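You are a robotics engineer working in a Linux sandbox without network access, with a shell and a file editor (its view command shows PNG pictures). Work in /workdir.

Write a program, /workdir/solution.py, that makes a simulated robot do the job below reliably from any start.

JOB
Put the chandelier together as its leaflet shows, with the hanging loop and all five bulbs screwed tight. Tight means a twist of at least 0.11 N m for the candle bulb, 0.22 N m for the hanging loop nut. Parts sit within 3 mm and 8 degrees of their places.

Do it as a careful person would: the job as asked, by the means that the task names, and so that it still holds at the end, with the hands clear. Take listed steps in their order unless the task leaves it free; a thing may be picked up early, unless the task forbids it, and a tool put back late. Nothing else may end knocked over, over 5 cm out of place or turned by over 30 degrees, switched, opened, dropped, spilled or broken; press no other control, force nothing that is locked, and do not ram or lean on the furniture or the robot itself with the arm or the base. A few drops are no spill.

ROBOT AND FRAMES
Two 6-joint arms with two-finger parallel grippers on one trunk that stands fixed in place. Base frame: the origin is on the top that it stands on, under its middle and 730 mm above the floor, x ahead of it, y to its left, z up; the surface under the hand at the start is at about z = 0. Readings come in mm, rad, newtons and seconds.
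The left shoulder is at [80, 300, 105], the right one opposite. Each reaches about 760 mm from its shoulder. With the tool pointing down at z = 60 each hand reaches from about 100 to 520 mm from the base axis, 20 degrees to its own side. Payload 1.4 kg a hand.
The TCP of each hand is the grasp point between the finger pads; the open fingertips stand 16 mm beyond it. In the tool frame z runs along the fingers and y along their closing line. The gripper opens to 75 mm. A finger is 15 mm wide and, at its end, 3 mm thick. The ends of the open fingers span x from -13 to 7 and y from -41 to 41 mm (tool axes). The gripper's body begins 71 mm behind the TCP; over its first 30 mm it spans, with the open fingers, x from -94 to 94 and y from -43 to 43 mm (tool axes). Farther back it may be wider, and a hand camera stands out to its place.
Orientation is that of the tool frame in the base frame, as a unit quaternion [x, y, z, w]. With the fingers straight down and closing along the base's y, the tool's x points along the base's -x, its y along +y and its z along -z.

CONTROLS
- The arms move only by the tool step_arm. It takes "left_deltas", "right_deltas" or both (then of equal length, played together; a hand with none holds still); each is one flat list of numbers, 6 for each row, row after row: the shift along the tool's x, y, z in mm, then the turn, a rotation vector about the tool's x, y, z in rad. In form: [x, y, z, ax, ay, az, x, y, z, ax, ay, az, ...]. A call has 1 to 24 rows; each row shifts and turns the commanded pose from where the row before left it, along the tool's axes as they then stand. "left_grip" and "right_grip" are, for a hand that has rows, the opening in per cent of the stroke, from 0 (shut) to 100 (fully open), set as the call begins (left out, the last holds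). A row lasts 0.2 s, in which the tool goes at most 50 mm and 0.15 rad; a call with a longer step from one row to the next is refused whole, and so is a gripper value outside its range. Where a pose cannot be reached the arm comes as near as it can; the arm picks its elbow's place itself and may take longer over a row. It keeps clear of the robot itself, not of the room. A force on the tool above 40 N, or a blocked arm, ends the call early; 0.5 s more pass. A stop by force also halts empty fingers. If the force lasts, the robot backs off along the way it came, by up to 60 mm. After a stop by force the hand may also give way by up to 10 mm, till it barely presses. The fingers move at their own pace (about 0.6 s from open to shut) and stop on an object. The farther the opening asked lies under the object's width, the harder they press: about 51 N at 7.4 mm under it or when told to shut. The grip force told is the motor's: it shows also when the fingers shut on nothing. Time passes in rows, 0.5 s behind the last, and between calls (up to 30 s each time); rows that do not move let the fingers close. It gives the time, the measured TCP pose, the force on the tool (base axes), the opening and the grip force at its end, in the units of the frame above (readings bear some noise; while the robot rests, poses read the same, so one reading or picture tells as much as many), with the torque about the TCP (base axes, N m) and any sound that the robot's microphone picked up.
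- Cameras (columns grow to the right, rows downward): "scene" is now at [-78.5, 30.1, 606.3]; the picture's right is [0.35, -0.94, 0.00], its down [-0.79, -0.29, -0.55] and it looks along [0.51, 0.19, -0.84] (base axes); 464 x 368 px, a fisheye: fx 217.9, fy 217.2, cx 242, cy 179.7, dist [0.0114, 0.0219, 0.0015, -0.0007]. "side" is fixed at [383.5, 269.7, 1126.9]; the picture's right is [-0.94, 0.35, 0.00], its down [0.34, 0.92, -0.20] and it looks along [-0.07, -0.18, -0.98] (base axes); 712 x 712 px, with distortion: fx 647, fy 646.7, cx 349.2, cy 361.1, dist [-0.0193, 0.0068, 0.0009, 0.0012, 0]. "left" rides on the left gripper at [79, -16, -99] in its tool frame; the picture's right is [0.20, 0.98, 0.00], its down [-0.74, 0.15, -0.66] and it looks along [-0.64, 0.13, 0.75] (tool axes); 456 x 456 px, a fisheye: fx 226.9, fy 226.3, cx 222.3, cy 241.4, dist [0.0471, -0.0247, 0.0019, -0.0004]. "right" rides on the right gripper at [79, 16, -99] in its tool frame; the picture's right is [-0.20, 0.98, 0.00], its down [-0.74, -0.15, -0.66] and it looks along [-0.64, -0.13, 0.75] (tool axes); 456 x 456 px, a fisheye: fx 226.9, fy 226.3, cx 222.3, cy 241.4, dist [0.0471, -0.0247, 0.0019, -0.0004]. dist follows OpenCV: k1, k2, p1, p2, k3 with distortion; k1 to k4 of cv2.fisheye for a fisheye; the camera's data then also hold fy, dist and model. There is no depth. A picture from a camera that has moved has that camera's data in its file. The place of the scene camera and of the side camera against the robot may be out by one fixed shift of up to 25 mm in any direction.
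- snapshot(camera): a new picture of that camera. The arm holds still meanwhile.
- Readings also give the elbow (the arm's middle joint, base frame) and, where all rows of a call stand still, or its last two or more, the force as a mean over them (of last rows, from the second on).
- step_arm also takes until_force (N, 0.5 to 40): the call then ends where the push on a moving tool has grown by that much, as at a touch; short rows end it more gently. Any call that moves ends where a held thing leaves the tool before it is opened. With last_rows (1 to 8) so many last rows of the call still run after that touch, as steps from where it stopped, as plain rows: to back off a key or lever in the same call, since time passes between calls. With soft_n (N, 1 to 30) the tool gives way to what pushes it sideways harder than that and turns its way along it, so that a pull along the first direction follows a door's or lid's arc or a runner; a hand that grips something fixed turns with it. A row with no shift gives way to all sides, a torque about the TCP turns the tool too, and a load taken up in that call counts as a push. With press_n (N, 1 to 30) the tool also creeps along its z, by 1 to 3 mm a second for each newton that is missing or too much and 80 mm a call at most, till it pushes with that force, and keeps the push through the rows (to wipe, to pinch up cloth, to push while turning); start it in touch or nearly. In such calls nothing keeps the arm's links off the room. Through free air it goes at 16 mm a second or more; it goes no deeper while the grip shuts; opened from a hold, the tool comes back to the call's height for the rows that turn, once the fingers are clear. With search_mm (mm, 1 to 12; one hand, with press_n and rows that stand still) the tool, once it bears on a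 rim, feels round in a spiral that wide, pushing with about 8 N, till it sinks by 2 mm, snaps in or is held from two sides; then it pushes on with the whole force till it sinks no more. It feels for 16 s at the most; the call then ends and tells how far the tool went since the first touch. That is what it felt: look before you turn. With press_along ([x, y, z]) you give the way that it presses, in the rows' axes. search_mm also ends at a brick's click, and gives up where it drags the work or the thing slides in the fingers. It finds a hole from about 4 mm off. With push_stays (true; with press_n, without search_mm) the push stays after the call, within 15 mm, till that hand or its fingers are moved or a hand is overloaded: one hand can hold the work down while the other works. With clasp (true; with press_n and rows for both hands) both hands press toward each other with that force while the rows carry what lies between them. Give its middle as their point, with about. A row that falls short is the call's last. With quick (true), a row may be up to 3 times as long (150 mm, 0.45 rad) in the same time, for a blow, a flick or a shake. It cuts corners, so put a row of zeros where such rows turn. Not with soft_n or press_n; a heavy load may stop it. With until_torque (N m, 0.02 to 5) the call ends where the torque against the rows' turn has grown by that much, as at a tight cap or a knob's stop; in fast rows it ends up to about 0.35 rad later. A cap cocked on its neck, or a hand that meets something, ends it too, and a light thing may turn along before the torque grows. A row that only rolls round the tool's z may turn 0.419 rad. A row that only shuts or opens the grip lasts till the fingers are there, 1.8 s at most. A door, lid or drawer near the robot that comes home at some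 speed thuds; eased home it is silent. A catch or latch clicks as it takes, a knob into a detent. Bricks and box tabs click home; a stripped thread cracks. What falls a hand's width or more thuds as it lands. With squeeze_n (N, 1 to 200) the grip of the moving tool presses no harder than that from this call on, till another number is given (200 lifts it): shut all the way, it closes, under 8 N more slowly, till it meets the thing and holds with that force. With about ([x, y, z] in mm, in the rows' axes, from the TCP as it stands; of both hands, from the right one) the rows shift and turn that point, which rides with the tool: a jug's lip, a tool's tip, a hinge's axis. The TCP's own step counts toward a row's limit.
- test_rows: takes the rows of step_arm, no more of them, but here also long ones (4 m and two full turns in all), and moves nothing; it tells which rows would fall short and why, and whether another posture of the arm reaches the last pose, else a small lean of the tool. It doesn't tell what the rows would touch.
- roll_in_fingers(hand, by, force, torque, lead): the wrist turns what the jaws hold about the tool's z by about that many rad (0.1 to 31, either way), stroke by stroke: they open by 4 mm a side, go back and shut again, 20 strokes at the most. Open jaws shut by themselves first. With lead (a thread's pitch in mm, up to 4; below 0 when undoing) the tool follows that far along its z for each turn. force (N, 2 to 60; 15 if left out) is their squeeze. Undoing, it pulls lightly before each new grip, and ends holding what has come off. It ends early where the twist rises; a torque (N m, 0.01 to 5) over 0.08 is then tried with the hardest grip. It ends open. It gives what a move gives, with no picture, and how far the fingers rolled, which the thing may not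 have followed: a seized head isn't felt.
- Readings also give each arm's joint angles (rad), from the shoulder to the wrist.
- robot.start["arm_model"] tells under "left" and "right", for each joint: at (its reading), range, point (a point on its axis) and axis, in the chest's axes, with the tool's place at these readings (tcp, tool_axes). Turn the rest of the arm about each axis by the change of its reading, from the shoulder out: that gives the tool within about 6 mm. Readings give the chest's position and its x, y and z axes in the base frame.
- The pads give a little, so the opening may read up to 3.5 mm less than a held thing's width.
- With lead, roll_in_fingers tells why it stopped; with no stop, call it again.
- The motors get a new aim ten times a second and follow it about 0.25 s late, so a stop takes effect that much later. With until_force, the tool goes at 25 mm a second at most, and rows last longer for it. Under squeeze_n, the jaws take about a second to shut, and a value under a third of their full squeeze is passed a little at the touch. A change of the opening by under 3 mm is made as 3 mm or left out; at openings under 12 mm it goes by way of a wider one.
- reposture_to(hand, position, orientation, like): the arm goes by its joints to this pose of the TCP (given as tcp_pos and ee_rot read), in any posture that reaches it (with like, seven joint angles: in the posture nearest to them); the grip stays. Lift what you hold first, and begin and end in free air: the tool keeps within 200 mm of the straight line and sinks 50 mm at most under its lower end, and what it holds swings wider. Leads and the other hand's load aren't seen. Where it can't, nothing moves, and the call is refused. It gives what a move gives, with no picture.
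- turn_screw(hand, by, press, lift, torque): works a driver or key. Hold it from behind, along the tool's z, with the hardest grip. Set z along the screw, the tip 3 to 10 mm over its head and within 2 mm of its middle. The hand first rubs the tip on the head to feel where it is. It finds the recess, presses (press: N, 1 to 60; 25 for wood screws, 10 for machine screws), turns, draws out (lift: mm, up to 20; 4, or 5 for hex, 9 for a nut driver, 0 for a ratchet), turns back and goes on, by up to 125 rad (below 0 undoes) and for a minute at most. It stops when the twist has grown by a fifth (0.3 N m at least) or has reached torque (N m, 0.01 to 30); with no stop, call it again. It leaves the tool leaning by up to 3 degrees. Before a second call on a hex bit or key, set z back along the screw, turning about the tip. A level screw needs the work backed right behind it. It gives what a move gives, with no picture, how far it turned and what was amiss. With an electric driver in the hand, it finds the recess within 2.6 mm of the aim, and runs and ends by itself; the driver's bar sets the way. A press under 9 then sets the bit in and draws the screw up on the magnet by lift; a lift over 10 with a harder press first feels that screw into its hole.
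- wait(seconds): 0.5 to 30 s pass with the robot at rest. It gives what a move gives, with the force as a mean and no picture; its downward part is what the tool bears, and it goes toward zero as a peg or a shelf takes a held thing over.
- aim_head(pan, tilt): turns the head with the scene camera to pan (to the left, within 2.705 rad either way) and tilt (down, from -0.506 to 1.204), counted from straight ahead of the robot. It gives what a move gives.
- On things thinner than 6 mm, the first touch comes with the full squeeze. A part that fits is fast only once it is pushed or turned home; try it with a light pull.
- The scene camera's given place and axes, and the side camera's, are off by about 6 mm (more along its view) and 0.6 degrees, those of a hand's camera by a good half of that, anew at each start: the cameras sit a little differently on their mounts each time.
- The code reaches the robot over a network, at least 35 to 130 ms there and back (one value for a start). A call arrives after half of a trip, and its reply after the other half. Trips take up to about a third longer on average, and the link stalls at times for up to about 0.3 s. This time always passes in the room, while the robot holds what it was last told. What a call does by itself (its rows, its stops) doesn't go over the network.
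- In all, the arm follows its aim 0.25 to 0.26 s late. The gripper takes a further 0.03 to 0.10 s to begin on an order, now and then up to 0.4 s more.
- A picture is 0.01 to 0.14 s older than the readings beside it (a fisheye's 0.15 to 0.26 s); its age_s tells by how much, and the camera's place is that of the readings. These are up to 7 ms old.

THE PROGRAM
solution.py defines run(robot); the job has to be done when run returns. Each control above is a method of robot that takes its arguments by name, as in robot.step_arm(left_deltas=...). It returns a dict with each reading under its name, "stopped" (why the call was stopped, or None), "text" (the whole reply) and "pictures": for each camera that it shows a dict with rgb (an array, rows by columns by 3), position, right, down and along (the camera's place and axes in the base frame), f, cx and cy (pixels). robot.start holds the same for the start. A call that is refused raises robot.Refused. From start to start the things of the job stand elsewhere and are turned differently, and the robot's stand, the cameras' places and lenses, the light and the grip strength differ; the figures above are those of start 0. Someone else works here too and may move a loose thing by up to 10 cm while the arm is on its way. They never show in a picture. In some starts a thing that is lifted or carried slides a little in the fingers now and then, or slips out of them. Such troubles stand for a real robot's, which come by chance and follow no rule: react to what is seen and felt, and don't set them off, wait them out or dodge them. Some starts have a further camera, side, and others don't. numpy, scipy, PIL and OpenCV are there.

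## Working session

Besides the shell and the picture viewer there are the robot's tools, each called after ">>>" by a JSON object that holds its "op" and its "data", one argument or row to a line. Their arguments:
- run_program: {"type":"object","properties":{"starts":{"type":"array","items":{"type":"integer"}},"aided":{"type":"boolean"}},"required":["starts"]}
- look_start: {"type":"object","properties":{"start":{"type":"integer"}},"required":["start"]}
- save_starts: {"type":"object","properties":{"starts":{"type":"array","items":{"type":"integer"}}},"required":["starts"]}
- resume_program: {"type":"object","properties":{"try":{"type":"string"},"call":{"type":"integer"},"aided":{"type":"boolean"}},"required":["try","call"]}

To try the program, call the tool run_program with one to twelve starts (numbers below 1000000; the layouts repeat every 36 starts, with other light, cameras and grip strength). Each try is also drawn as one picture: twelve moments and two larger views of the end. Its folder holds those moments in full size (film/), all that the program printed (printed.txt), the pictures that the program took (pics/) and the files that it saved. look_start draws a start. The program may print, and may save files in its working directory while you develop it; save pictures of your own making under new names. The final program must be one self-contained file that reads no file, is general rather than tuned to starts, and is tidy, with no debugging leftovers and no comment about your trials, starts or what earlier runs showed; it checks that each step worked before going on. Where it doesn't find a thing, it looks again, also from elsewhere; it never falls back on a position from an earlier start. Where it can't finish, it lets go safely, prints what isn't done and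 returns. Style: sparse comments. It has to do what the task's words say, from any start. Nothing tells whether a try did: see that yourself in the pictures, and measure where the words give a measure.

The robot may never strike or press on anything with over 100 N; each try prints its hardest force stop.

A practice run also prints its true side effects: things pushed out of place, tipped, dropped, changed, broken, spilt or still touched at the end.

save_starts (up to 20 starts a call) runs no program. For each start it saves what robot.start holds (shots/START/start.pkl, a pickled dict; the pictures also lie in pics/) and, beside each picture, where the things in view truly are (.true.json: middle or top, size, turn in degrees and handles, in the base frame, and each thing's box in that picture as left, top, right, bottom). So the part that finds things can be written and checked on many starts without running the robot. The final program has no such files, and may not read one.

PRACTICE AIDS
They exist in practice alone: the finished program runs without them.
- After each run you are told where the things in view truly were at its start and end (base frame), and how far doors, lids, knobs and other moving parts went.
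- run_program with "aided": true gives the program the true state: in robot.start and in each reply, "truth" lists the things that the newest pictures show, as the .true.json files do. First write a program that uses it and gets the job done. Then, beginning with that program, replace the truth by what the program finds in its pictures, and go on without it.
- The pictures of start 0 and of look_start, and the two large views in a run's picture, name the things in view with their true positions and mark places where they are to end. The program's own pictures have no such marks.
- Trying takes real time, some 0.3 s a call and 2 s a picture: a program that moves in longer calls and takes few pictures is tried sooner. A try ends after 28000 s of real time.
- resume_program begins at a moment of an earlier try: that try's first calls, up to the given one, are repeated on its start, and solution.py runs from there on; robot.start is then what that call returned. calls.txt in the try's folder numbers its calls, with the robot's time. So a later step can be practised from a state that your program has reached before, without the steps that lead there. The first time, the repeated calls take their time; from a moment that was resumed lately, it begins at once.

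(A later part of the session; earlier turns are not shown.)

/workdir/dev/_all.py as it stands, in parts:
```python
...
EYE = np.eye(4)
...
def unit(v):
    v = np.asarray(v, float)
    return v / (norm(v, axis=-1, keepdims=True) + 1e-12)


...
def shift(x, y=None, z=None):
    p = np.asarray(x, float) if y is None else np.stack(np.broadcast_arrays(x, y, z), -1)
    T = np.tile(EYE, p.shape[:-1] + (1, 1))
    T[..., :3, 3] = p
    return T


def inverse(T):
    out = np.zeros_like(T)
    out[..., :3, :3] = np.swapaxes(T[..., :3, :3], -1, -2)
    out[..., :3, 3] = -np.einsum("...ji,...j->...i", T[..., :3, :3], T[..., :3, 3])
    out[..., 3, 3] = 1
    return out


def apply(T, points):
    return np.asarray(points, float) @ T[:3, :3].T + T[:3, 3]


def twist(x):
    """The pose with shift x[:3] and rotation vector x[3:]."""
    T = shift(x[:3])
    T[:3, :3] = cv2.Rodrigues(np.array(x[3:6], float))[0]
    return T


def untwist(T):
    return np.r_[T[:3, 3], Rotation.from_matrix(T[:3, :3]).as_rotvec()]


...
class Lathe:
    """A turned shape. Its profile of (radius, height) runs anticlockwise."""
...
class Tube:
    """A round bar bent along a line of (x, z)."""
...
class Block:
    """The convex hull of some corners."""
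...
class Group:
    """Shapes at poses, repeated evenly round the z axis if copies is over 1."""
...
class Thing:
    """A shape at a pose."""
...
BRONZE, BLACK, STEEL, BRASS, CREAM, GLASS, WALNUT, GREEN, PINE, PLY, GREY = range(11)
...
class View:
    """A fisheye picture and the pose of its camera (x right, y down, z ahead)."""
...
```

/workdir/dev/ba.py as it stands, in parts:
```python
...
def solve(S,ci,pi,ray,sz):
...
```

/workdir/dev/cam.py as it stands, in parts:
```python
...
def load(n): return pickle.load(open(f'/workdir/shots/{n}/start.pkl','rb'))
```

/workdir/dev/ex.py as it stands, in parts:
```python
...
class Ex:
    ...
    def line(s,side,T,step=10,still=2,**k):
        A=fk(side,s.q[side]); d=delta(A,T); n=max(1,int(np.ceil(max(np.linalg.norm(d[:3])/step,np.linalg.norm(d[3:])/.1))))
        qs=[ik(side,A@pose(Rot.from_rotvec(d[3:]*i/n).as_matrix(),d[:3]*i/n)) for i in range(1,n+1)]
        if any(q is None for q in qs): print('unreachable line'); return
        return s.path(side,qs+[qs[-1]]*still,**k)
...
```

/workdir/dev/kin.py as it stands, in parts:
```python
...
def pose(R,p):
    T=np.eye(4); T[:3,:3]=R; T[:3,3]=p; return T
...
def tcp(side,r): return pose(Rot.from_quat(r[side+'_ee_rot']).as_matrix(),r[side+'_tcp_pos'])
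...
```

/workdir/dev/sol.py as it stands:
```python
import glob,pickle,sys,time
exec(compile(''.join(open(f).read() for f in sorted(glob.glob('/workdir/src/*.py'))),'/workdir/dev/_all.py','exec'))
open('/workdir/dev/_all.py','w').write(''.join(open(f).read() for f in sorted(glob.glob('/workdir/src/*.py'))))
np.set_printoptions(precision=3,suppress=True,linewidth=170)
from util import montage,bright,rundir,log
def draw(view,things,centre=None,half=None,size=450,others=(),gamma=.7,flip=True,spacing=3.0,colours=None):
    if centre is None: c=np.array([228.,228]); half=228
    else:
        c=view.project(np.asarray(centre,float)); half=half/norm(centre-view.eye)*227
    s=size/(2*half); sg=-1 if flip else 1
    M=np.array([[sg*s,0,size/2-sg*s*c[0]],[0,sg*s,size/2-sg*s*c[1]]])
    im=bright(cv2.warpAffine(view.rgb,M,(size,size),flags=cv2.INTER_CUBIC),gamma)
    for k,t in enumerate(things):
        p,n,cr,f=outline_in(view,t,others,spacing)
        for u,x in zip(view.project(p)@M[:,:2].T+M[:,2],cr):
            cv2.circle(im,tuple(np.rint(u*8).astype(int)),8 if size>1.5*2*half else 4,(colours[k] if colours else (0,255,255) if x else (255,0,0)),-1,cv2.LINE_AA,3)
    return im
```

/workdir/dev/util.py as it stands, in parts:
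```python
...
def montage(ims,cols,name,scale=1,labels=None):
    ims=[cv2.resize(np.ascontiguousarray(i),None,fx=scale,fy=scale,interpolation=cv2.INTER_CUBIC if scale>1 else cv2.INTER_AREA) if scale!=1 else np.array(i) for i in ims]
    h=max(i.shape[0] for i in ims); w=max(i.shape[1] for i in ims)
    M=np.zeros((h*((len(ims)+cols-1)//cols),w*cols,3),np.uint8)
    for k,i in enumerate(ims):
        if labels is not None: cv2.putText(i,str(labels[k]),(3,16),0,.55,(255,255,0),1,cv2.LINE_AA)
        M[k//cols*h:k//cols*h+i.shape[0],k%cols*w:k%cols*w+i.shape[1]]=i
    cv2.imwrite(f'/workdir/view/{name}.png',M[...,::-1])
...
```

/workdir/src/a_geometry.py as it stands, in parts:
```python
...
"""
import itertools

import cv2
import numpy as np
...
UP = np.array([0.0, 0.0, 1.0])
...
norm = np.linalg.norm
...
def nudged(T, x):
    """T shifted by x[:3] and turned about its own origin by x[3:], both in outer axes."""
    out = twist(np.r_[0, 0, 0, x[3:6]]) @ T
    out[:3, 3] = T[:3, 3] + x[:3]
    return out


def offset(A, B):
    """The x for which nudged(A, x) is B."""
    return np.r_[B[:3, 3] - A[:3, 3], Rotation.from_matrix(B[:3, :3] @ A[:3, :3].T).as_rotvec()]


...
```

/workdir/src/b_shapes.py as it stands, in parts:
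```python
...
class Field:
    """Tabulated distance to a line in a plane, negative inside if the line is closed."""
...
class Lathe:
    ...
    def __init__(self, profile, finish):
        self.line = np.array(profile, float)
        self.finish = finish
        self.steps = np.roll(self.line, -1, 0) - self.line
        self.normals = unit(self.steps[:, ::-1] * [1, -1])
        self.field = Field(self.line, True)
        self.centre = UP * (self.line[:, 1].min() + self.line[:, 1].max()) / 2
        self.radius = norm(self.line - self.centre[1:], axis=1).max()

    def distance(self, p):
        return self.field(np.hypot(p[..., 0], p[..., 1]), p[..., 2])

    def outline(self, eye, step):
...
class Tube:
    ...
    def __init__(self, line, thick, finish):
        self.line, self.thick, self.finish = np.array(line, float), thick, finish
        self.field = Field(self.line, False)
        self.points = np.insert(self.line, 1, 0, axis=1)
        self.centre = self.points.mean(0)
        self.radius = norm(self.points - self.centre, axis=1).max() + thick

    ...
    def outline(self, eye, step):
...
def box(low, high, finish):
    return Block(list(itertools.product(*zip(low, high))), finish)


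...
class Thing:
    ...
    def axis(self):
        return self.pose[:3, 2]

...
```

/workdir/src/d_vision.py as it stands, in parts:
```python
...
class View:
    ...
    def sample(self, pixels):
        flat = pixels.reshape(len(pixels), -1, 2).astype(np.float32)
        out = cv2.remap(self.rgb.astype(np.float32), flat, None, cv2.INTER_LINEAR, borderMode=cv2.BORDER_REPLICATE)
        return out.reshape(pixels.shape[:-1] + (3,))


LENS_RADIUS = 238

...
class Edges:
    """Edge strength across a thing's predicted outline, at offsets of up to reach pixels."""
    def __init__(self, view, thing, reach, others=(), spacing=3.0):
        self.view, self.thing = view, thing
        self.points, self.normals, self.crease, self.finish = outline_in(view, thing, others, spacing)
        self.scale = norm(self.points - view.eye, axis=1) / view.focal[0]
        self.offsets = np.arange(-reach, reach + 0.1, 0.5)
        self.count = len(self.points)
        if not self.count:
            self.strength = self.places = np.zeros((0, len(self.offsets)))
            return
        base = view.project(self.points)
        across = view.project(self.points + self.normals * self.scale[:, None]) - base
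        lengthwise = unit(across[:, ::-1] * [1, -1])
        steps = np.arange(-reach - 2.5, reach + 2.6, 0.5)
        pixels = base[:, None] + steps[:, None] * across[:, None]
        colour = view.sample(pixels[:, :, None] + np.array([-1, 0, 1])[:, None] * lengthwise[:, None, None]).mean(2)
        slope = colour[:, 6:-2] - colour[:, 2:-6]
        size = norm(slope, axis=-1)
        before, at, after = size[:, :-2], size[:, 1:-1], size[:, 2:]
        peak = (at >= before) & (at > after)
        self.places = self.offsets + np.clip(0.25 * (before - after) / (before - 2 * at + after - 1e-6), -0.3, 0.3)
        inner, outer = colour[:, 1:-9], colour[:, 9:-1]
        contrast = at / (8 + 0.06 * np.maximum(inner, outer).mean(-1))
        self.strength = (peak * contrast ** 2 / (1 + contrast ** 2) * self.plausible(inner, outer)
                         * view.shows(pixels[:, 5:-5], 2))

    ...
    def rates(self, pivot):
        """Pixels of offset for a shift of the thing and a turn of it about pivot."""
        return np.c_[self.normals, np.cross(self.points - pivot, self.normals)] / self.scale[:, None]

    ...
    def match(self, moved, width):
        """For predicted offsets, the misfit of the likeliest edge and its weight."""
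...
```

View /workdir/view/a.png

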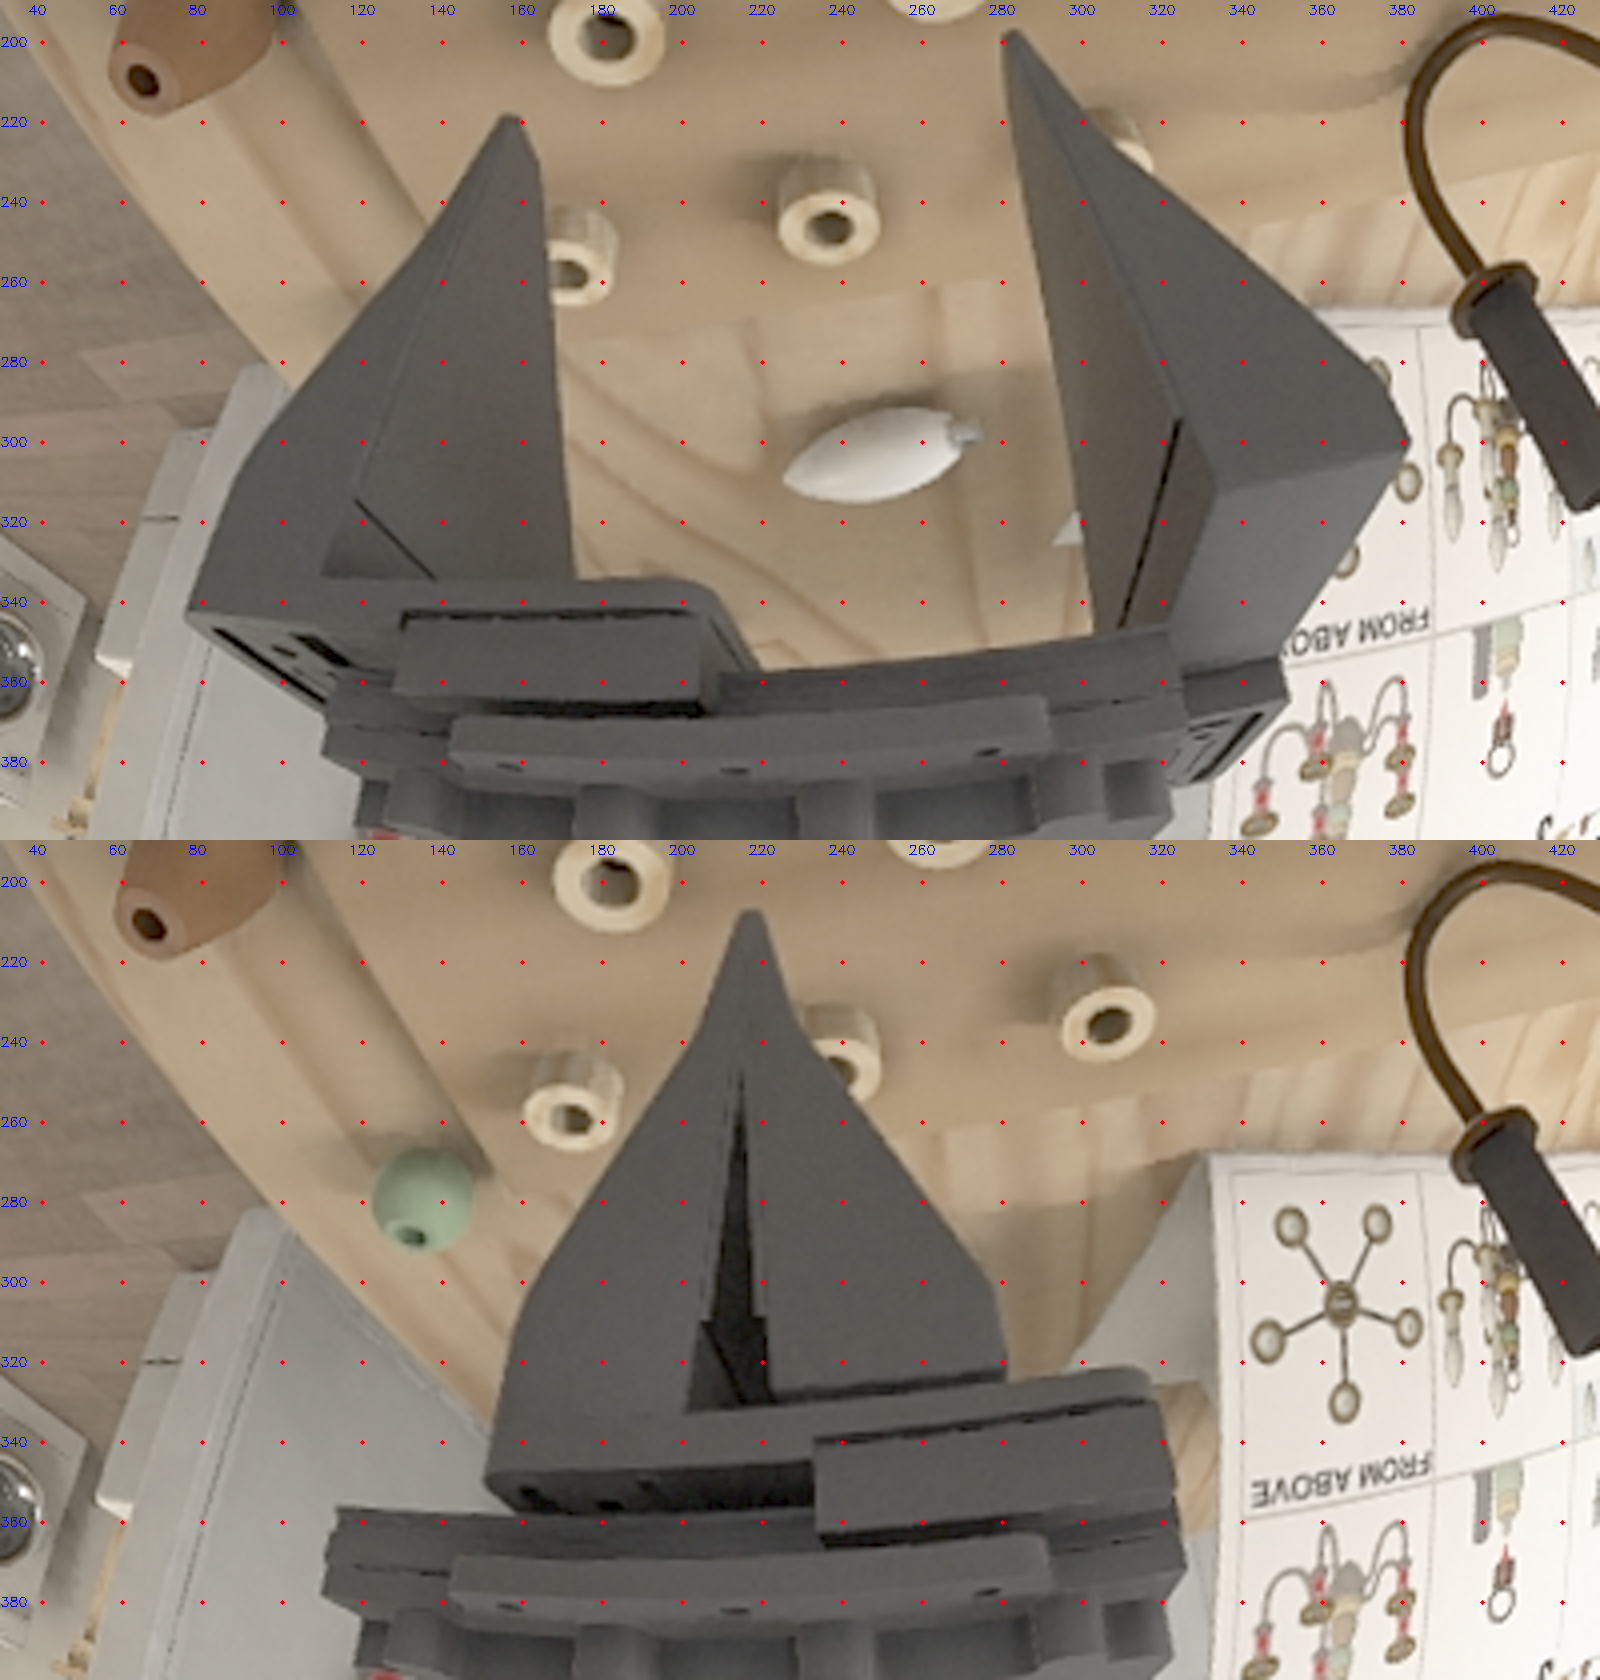

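```bash
cd /workdir/dev; cat > t7.py <<'E'
from sol import *
import kin
S,X,pc=pickle.load(open('/workdir/runs/007_start0/ba.pkl','rb'))
MT={}
for c in ('left','right'):
    MT[c]=twist(np.mean([untwist(inverse(kin.tcp(c,s['last']))@View(s).told) for s in S if s['cam']==c],0))
MOUNT={'left':MT['left']@twist([1.6,-2.2,1.7,-.0037,.0063,-.0006]),'right':MT['right']@twist([3.7,1.5,1.9,-.0006,-.0041,-.0038])}
def finger(sec,s):
    out=[]
    for a,b in zip(sec,sec[1:]):
        out.append((Block([(x,s*y,z) for z,x0,x1,t in (a,b) for x in (x0,x1) for y in (0,t)],GREY),EYE))
    return Group(out)
SEC=[(16,-8,5,2.5),(-3,-16,7,7.4),(-45,-52,7,23.5),(-72,-90,7,24)]
def hand(T,w,sec=SEC): return [Thing(finger(sec,s),T@shift(0,s*w/2,0)) for s in (1,-1)]
if __name__=='__main__':
    ims=[]
    for i in range(50,64):
        print(i,S[i]['cam'],end='; ')
    for i in (51,53,55,57,59,61):
        j=i-1
        v=View(S[i],S[i]['T']); T=S[j]['T']@inverse(MOUNT[S[j]['cam']]); h=hand(T,75)
        ims.append(draw(v,h,apply(T,[-30,0,-60]),120,600,h,.5))
    montage(ims,3,'a')
E
python3 t7.py
```

```text
50 right; 51 left; 52 right; 53 right; 54 left; 55 right; 56 left; 57 right; 58 left; 59 right; 60 left; 61 right; 62 right; 63 right; 
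```

View /workdir/view/a.png

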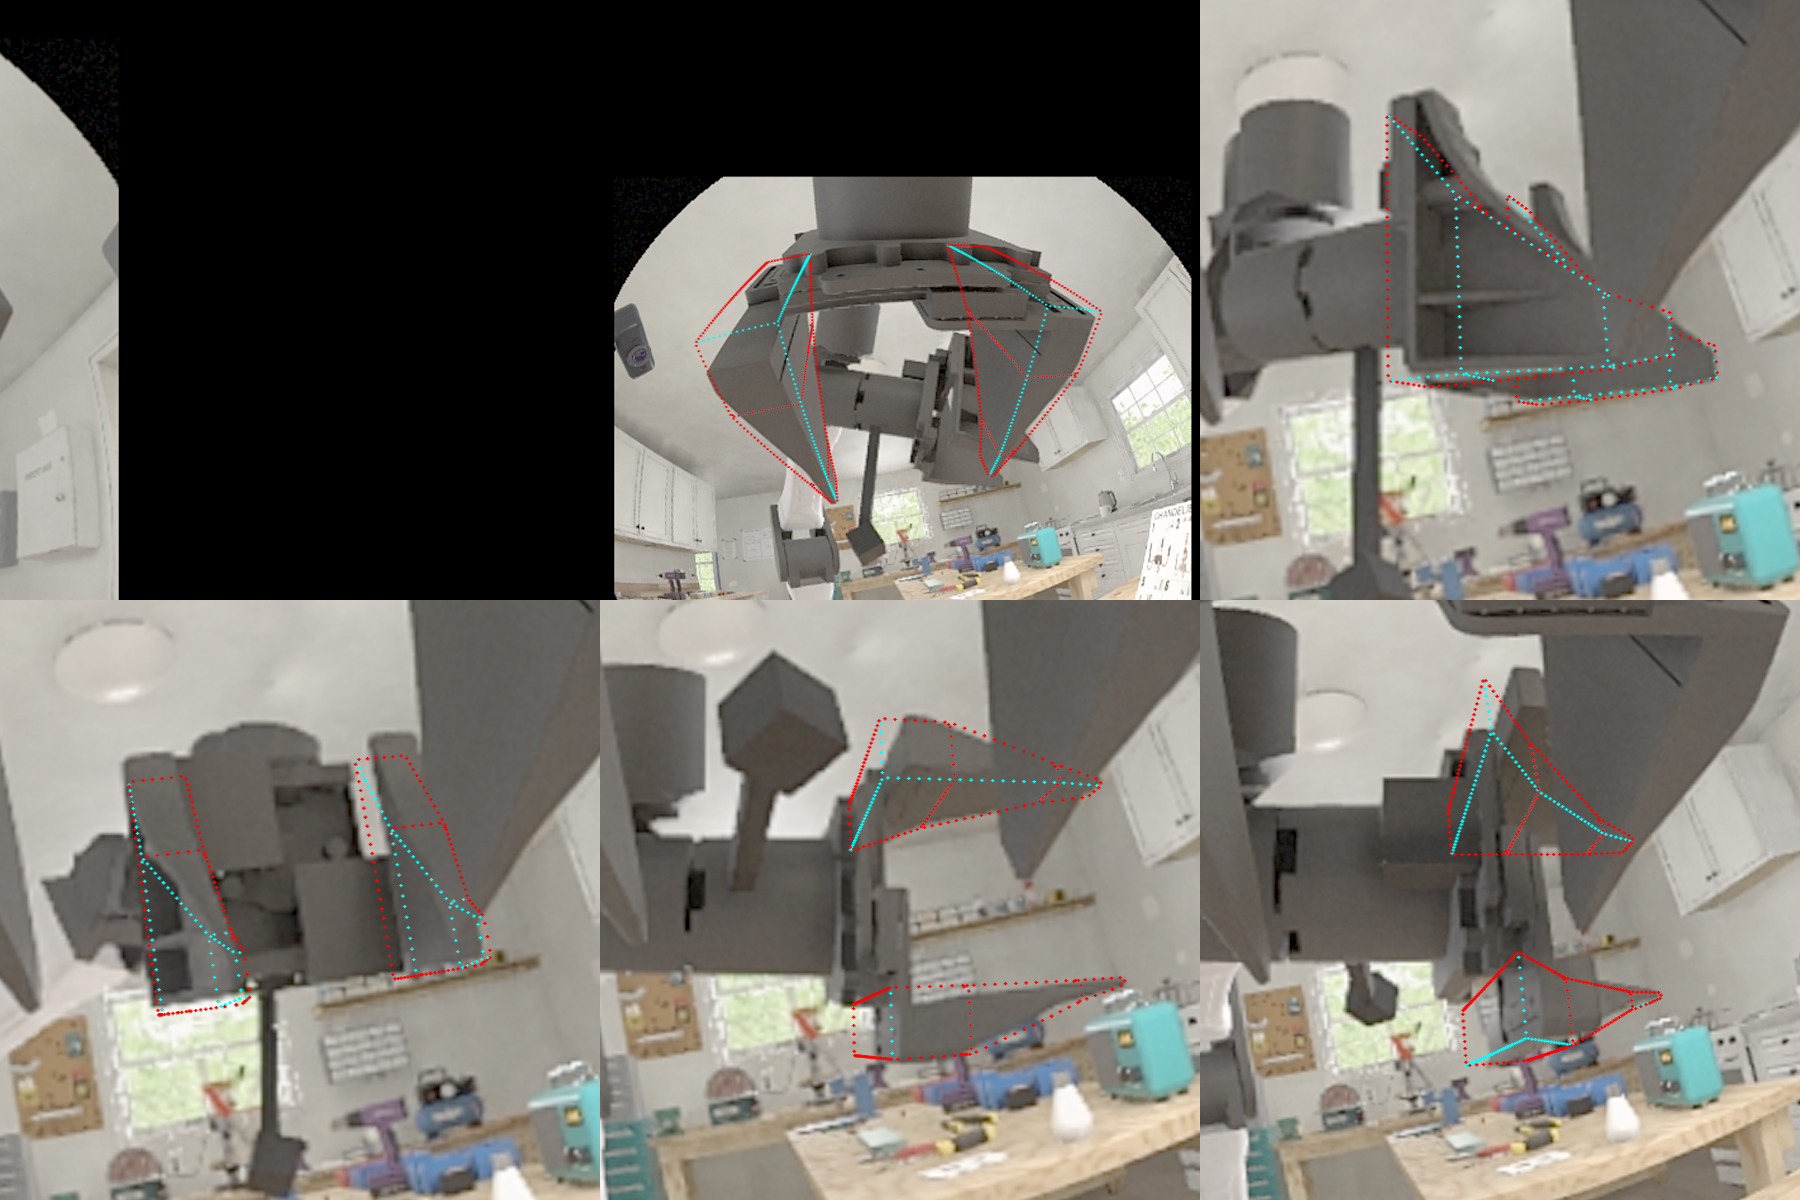

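```bash
cd /workdir; python3 - <<'E'
import re
s=open('src/b_shapes.py').read()
s=s.replace('''        self.field = Field(self.line, True)
        self.centre = UP''','''        self.centre = UP''')
s=s.replace('''    def distance(self, p):
        return self.field(np.hypot''','''    @cached_property
    def field(self):
        return Field(self.line, True)

    def distance(self, p):
        return self.field(np.hypot''')
s=s.replace('''        self.field = Field(self.line, False)
''','')
s=s.replace('''    def distance(self, p):
        return np.hypot(self.field''','''    @cached_property
    def field(self):
        return Field(self.line, False)

    def distance(self, p):
        return np.hypot(self.field''')
open('src/b_shapes.py','w').write(s)
s=open('src/a_geometry.py').read()
s=s.replace('import itertools\n','import itertools\nfrom functools import cached_property\n')
open('src/a_geometry.py','w').write(s)
s=open('src/d_vision.py').read()
s=s.replace('LENS_RADIUS = 238','LENS_RADIUS = 256')
s=s.replace('''        contrast = at /''','''        self.inner, self.outer = inner, outer
        contrast = at /''')
s=s.replace('self.rgb.astype(np.float32), flat','self.rgb, flat').replace('return out.reshape(pixels.shape[:-1] + (3,))','return out.reshape(pixels.shape[:-1] + (3,)).astype(np.float32)')
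open('src/d_vision.py','w').write(s)
E
cat > dev/shapefit.py <<'E'
from sol import *
from scipy.spatial import cKDTree
def shapefit(build,p0,sig,views,vsig=(.4,.0015),reaches=(5,4,3,2,2),spacing=3,show=True,bias=True,crease=.5):
    """build(p)-> f(view index)-> (things to fit, other things). p0,sig: dicts. views are corrected in place"""
    keys=list(p0); x=np.array([p0[k] for k in keys],float); x0=x.copy(); sg=np.array([sig.get(k,sig['*']) for k in keys]); b=0.
    T0=[v.pose.copy() for v in views]; n=len(x)
    for reach in reaches:
        f=build(dict(zip(keys,x))); h=np.minimum(sg*.02,.03)
        fs=[build(dict(zip(keys,x+d))) for d in np.diag(h)]
        rec=[]
        for i,v in enumerate(views):
            ts,others=f(i); pert=None; rows=[]
            for k,t in enumerate(ts):
                e=Edges(v,t,reach,list(others)+list(ts),spacing)
                if e.count<5: continue
                pert=pert or [g(i)[0] for g in fs]
                step=max(spacing*norm(t.centre-v.eye)/v.focal[0],.8); J=np.zeros((e.count,n+7))
                for j in range(n):
                    u=pert[j][k]
                    if u.shape is t.shape and (u.pose==t.pose).all(): continue
                    p,nn,_,_=u.shape.outline(apply(inverse(u.pose),v.eye),step); p=apply(u.pose,p); nn=nn@u.axis.base[:3,:3].T if 0 else nn@u.pose[:3,:3].T
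                    d,m=cKDTree(np.c_[p,nn*3]).query(np.c_[e.points,e.normals*3])
                    J[:,j]=np.clip(((p[m]-e.points)*e.normals).sum(1)/h[j],-1.5 if h[j]>.005 else -500,1.5 if h[j]>.005 else 500)/e.scale
                mid=len(e.offsets)//2
                if bias: J[:,n]=np.tanh((e.outer[:,mid].mean(-1)-e.inner[:,mid].mean(-1))/20)
                J[:,n+1:]=-e.rates(v.eye); rows.append((e,J))
            rec.append(rows)
        dx=np.zeros(n+1); dx[n]=b; dv=np.zeros((len(views),6)); vs=np.repeat(vsig,3)
        for it in range(6):
            H=np.diag(np.r_[1/sg**2,1]); g=np.r_[(x0-x)/sg**2,0]; keep=[]; R=[]
            for i,rows in enumerate(rec):
                A=np.zeros((n+7,n+7)); r=np.zeros(n+7)
                for e,J in rows:
                    m=J@np.r_[dx,dv[i]]; mis,w=e.match(m,max(reach/2.5*.85**it,.6)); w=w*np.where(e.crease,crease,1)
                    A+=(J.T*w)@J; r+=(J.T*w)@(mis+m); R.append((mis,w))
                A[n+1:,n+1:]+=np.diag(1/vs**2); r[n+1:]+=offset(views[i].pose,T0[i])/vs**2
                K=np.linalg.inv(A[n+1:,n+1:]); H+=A[:n+1,:n+1]-A[:n+1,n+1:]@K@A[n+1:,:n+1]; g+=r[:n+1]-A[:n+1,n+1:]@K@r[n+1:]; keep.append((K,A[n+1:,:n+1],r[n+1:]))
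            dx=np.linalg.solve(H,g); dv=np.array([K@(r-B@dx) for K,B,r in keep])
        x=x+dx[:n]; b=dx[n]
        for v,d in zip(views,dv): v.pose=nudged(v.pose,d)
        mis,w=np.concatenate([r[0] for r in R]),np.concatenate([r[1] for r in R])
        if show: print('reach',reach,'pts',len(w),'mean w %.3f rms %.3f bias %.3f'%(w.mean(),np.sqrt((w*mis**2).sum()/w.sum()),b))
    sd=np.sqrt(np.diag(np.linalg.inv(H)))
    if show: print(', '.join(f'{k}={v:.3f}' if s<.005 else f'{k}={v:.2f}'+(f'(±{s:.1f})' if s>.25 else '') for k,v,s in zip(keys,x,sd)))
    return dict(zip(keys,x))
def six(p,name): return np.array([p[name+k] for k in 'xyzabc'])
def sixes(name,v=(0,)*6,s=(5,.02)): return dict(zip([name+k for k in 'xyzabc'],v)),dict(zip([name+k for k in 'xyzabc'],np.repeat(s,3)))
E
cat > dev/t8.py <<'E'
from shapefit import *
from t7 import S,MOUNT,finger
import copy
# own views: camera at its mount, tool at origin
idx=[43,44,45,46,47,48,30,33,36,38,40]+[i for i in range(64,154) if S[i]['cam']=='left'][:8]
views=[View(S[i],MOUNT[S[i]['cam']].copy()) for i in idx]; W=[S[i]['last'][S[i]['cam']+'_gripper_width'] for i in idx]; C=[S[i]['cam'] for i in idx]
for i in (55,57,59,61):
    views.append(View(S[i],MOUNT['left']@inverse(S[i-1]['T'])@S[i]['T'])); W.append(75); C.append(None)
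p=dict(a0=-8,b0=5,t0=2.5,z1=-3,a1=-16,b1=6,t1=7,z2=-45,a2=-52,b2=5,t2=23,z3=-62,a3=-80,b3=5,t3=23,za=-20,aa=-27)
sig={'*':3}
for c in 'lr':
    a,b=sixes(c,s=(1,.003)); p.update(a); sig.update(b)
def sec(p):
    f=(p['za']-p['z1'])/(p['z2']-p['z1'])
    return [(16,p['a0'],p['b0'],p['t0']),(p['z1'],p['a1'],p['b1'],p['t1']),(p['z2'],p['a2'],p['b2'],p['t2']),(p['z3'],p['a3'],p['b3'],p['t3'])]
BODY=Thing(box((-94,-45,-90),(6,45,-62),GREY),EYE)
def build(p):
    F={s:finger(sec(p),s) for s in (1,-1)}
    def f(i):
        T=twist(six(p,C[i][0])) if C[i] else EYE
        return [Thing(F[s],T@shift(0,s*W[i]/2,0)) for s in (1,-1)],[BODY]
    return f
p=shapefit(build,p,sig,views,(.1,.0005),crease=0,bias=False)
f=build(p)
montage([draw(views[i],f(i)[0],np.array([-10,0,-20.]),75,600,f(i)[0]+[BODY],.5) for i in (0,2,5,11,19,21)],3,'a')
E
cd dev; time python3 t8.py
```

```text
reach 5 pts 10119 mean w 0.241 rms 0.400 bias 0.000
reach 4 pts 10273 mean w 0.224 rms 0.333 bias 0.000
reach 3 pts 9985 mean w 0.217 rms 0.288 bias 0.000
reach 2 pts 9927 mean w 0.217 rms 0.284 bias 0.000
reach 2 pts 10014 mean w 0.215 rms 0.283 bias 0.000
a0=-5.64(±0.4), b0=5.64(±0.3), t0=3.02, z1=1.18(±0.3), a1=-18.40(±0.4), b1=3.22(±0.3), t1=5.89, z2=-46.68, a2=-51.04(±0.4), b2=6.78(±0.3), t2=21.54, z3=-60.39, a3=-78.80(±0.8), b3=3.67(±0.3), t3=25.86, za=-20.00(±3.0), aa=-27.00(±3.0), lx=1.06, ly=0.31, lz=-1.66, la=-0.006, lb=-0.002, lc=0.002, rx=0.36, ry=0.27, rz=-0.68, ra=-0.000, rb=0.003, rc=0.004
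real	0m12.058s
user	0m10.552s
sys	0m0.949s
```

View /workdir/view/a.png

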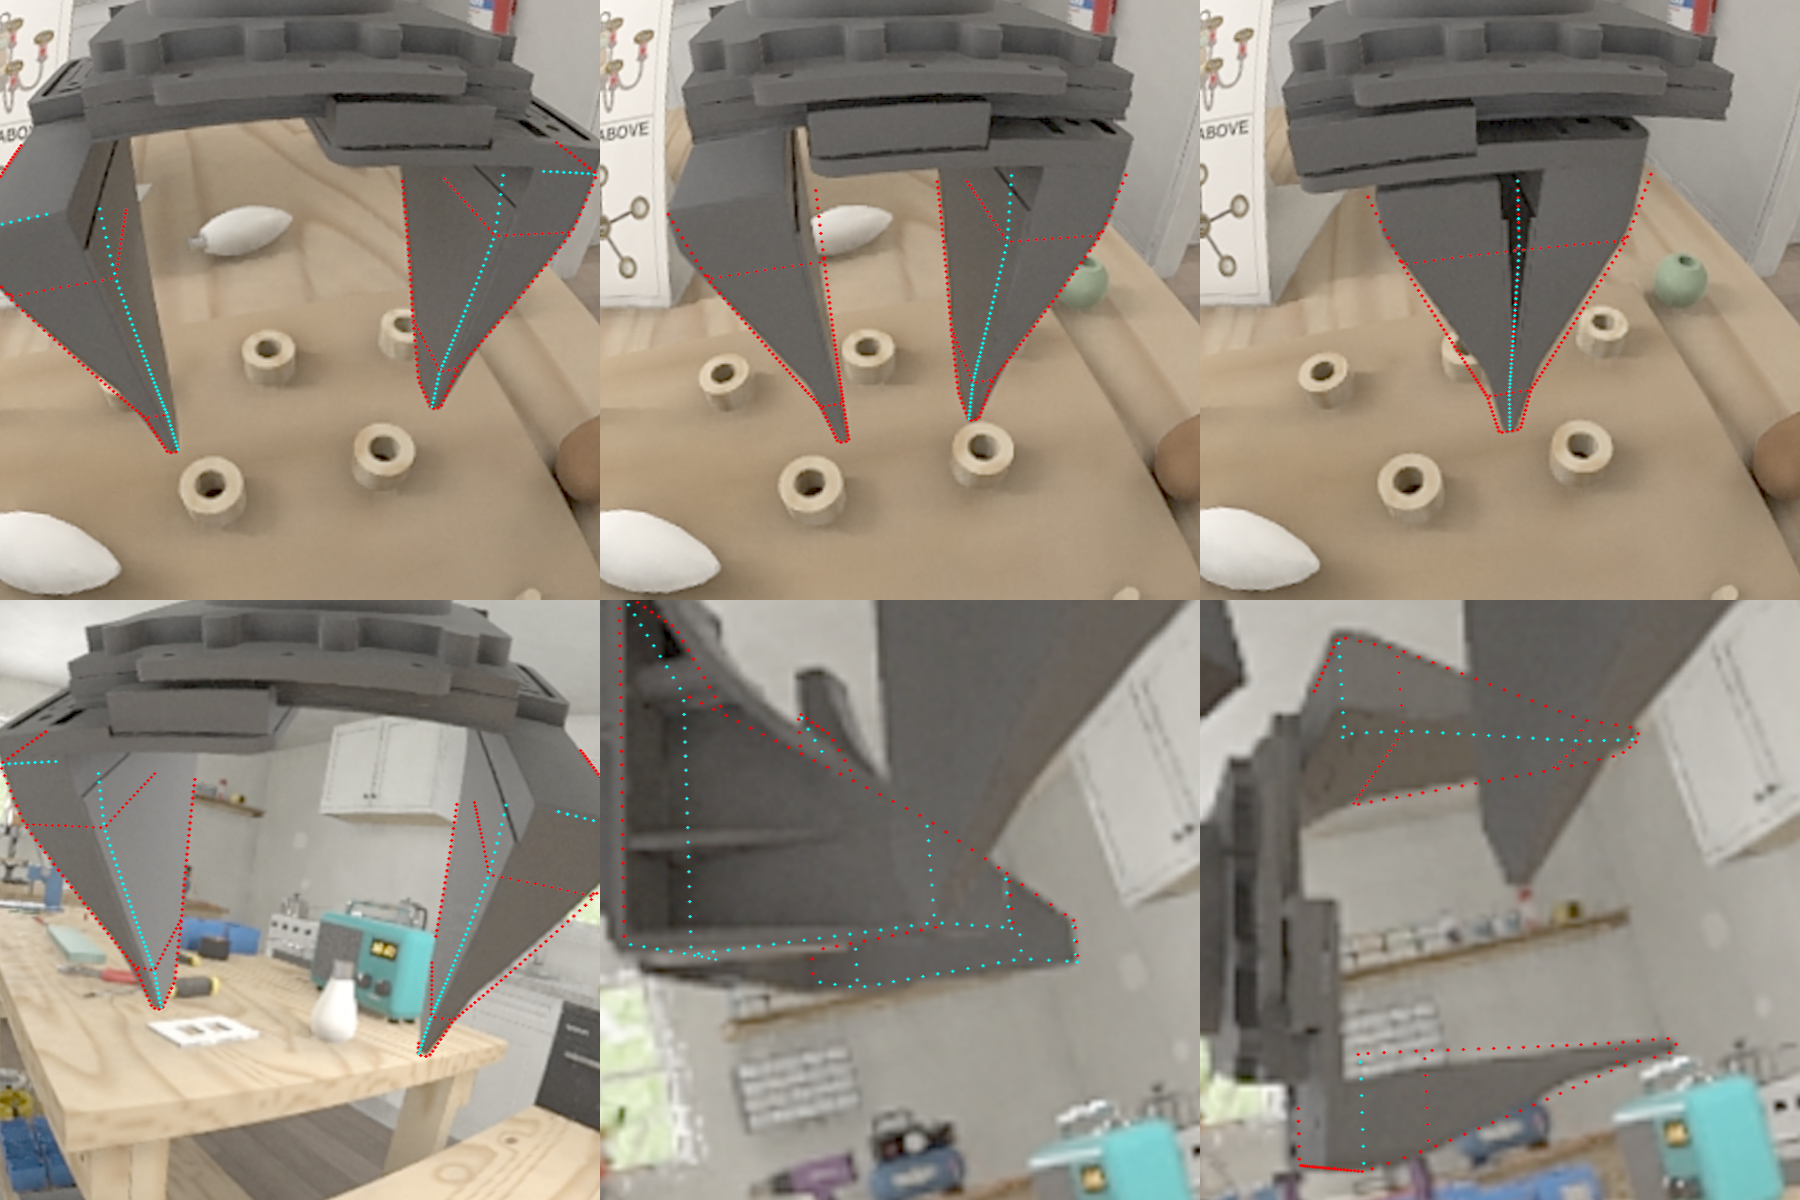

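```bash
cd /workdir/dev; python3 - <<'E'
s=open('t8.py').read()
a=s.index("p=dict(a0"); b=s.index("BODY=")
s=s[:a]+'''p=dict(a0=-7,b0=5.6,t0=2.8,z1=-3,a1=-18,b1=5,t1=6.5,i1=0,j1=0,z2=-46,a2=-52,b2=6,t2=22,i2=1.5,j2=1.5,a3=-80,b3=6,t3=23,i3=3,j3=3)
sig={'*':2,'i1':.3,'j1':.3}
for c in 'lr':
    a,b=sixes(c,s=(.7,.002)); p.update(a); sig.update(b)
def sec(p):
    return [(16,p['a0'],p['b0'],p['t0'],0,0),(p['z1'],p['a1'],p['b1'],p['t1'],p['i1'],p['j1']),(p['z2'],p['a2'],p['b2'],p['t2'],p['i2'],p['j2']),(-62,p['a3'],p['b3'],p['t3'],p['i3'],p['j3'])]
def finger(sec,s):
    return Group([(Block([(x,s*y,z) for z,x0,x1,t,i,j in (a,b) for x,y in ((x0,j),(x0,t),(x1,i),(x1,t))],GREY),EYE) for a,b in zip(sec,sec[1:])])
'''+s[b:]
s=s.replace("bias=False","bias=False,reaches=(5,5,4,3,3,2,2)")
open('t8.py','w').write(s)
E
time python3 t8.py
cat > t9.py <<'E'
from shapefit import *
S,X,pc=pickle.load(open('/workdir/runs/007_start0/ba.pkl','rb'))
from t7 import MOUNT,finger,SEC
idx=list(range(25))+list(range(64,154,3))
FG={s:finger(SEC,s) for s in (1,-1)}
BODY=box((-94,-45,-190),(8,45,-62),GREY)
def mk(i):
    v=View(S[i],S[i]['T'].copy()); T=v.pose@inverse(MOUNT[S[i]['cam']]); w=S[i]['last'][S[i]['cam']+'_gripper_width']
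    v.blockers=[Thing(FG[s],T@shift(0,s*w/2,0)) for s in (1,-1)]+[Thing(BODY,T)]; return v
if __name__=='__main__':
  views=[mk(i) for i in idx]
  p,sig=sixes('f',(385.3,90,12,0,0,0)); sig['*']=1.5
  bow=np.array(BOW.line); tg=np.gradient(bow,axis=0); nb=unit(tg[:,::-1]*[1,-1])
  p.update(rs=9.5,zs=140,zc=78,zc1=75,zc0=70,rc0=4,rst=4.3,zst=206,th=3.5,h0=13,r1=10,r2=22,r3=30,z3=53,z4=67,r5=18,z5=76,rb=7.5,span=122,**{f'b{i}':0 for i in range(len(bow))})
  def make(p):
    HUB=Lathe([(0,p['h0']),(p['r1'],19),(p['r2'],35),(p['r3'],p['z3']),(p['r3'],p['z4']),(p['r5'],p['z5']),(0,p['z5'])],BRONZE)
    STEM=Lathe([(0,76),(p['rst'],76),(p['rst'],p['zst']-1),(p['rst']-1,p['zst']),(0,p['zst'])],STEEL)
    SOCKET=Lathe([(0,p['zc']),(p['rs'],p['zc']),(p['rs'],p['zs']),(p['rb'],p['zs']),(5.5,138),(5.5,128),(0,128)],BLACK)
    COLLAR=Lathe([(0,p['zc0']),(p['rc0'],p['zc0']),(14,p['zc1']),(14,p['zc']),(0,p['zc'])],BRONZE)
    B=Tube(bow+nb*np.array([p[f'b{i}'] for i in range(len(bow))])[:,None],p['th'],BRONZE)
    return Group([(HUB,EYE),(STEM,EYE),(Group([(SOCKET,shift(p['span'],0,0)),(COLLAR,shift(p['span'],0,0)),(B,EYE)],5),EYE)]),B
  def build(p):
    t=Thing(make(p)[0],twist(six(p,'f')))
    return lambda i:([t],[])
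  p=shapefit(build,p,sig,views,(.6,.002),reaches=(5,3,2,2),spacing=4)
  print(make(p)[1].line.round(1).tolist())
  t=build(p)(0)[0]
  pickle.dump((p,[v.pose for v in views]),open('/tmp/f.pkl','wb'))
  T=t[0].pose
  montage([draw(views[i],t,apply(T,c),h,600,(),.5) for i,c,h in ((21,(0,0,50),50),(21,(0,0,190),30),(6,(38,116,100),50),(20,(38,-116,60),70),(2,(0,0,80),120),(23,(38,-116,120),40))],3,'b')
E
time python3 t9.py
```

```text
reach 5 pts 10170 mean w 0.271 rms 0.355 bias 0.000
reach 5 pts 10318 mean w 0.276 rms 0.345 bias 0.000
reach 4 pts 10232 mean w 0.255 rms 0.294 bias 0.000
reach 3 pts 10208 mean w 0.239 rms 0.256 bias 0.000
reach 3 pts 10192 mean w 0.240 rms 0.255 bias 0.000
reach 2 pts 10168 mean w 0.240 rms 0.252 bias 0.000
reach 2 pts 10122 mean w 0.248 rms 0.241 bias 0.000
a0=-4.72(±0.4), b0=6.21(±0.3), t0=3.60, z1=0.69(±0.3), a1=-18.16(±0.4), b1=5.19(±0.3), t1=4.06, i1=0.14, j1=0.03, z2=-47.03, a2=-58.85(±0.6), b2=7.65(±0.3), t2=21.40, i2=1.08, j2=2.56, a3=-79.72(±0.9), b3=5.87(±0.3), t3=24.07, i3=1.98(±0.5), j3=3.87(±0.6), lx=-0.07, ly=0.50, lz=-1.46, la=0.001, lb=0.001, lc=-0.000, rx=-0.29, ry=0.22, rz=-0.56, ra=0.000, rb=0.001, rc=0.003
reach 5 pts 18521 mean w 0.656 rms 0.279 bias -0.179
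reach 3 pts 18076 mean w 0.626 rms 0.207 bias -0.219
reach 2 pts 17984 mean w 0.639 rms 0.203 bias -0.222
reach 2 pts 17967 mean w 0.650 rms 0.197 bias -0.236
fx=385.44, fy=91.10, fz=12.08, fa=0.005, fb=0.001, fc=0.001, rs=9.84, zs=140.80, zc=80.71, zc1=76.59, zc0=70.00, rc0=4.81(±0.3), rst=4.85, zst=206.55, th=3.94, h0=10.89(±0.4), r1=12.61, r2=23.92, r3=30.01, z3=46.38(±0.4), z4=68.73, r5=19.54(±0.7), z5=75.94(±0.4), rb=6.90, span=122.52, b0=1.25(±0.3), b1=1.36, b2=-0.80, b3=-1.51, b4=-0.59, b5=0.08, b6=-0.32, b7=-0.16, b8=-0.62, b9=-0.13, b10=0.96, b11=1.27, b12=1.00, b13=0.94, b14=0.49, b15=0.47
[[29.3, 59.8], [37.0, 61.6], [44.4, 61.7], [51.3, 55.8], [55.5, 44.2], [59.9, 30.0], [66.3, 17.2], [74.1, 8.1], [84.1, 4.3], [95.0, 4.1], [105.6, 8.2], [114.1, 17.3], [120.0, 30.7], [122.4, 45.9], [122.5, 60.0], [122.5, 70.0]]
real	0m16.518s
user	0m15.221s
sys	0m0.835s

real	0m44.159s
user	0m43.679s
sys	0m0.402s
```

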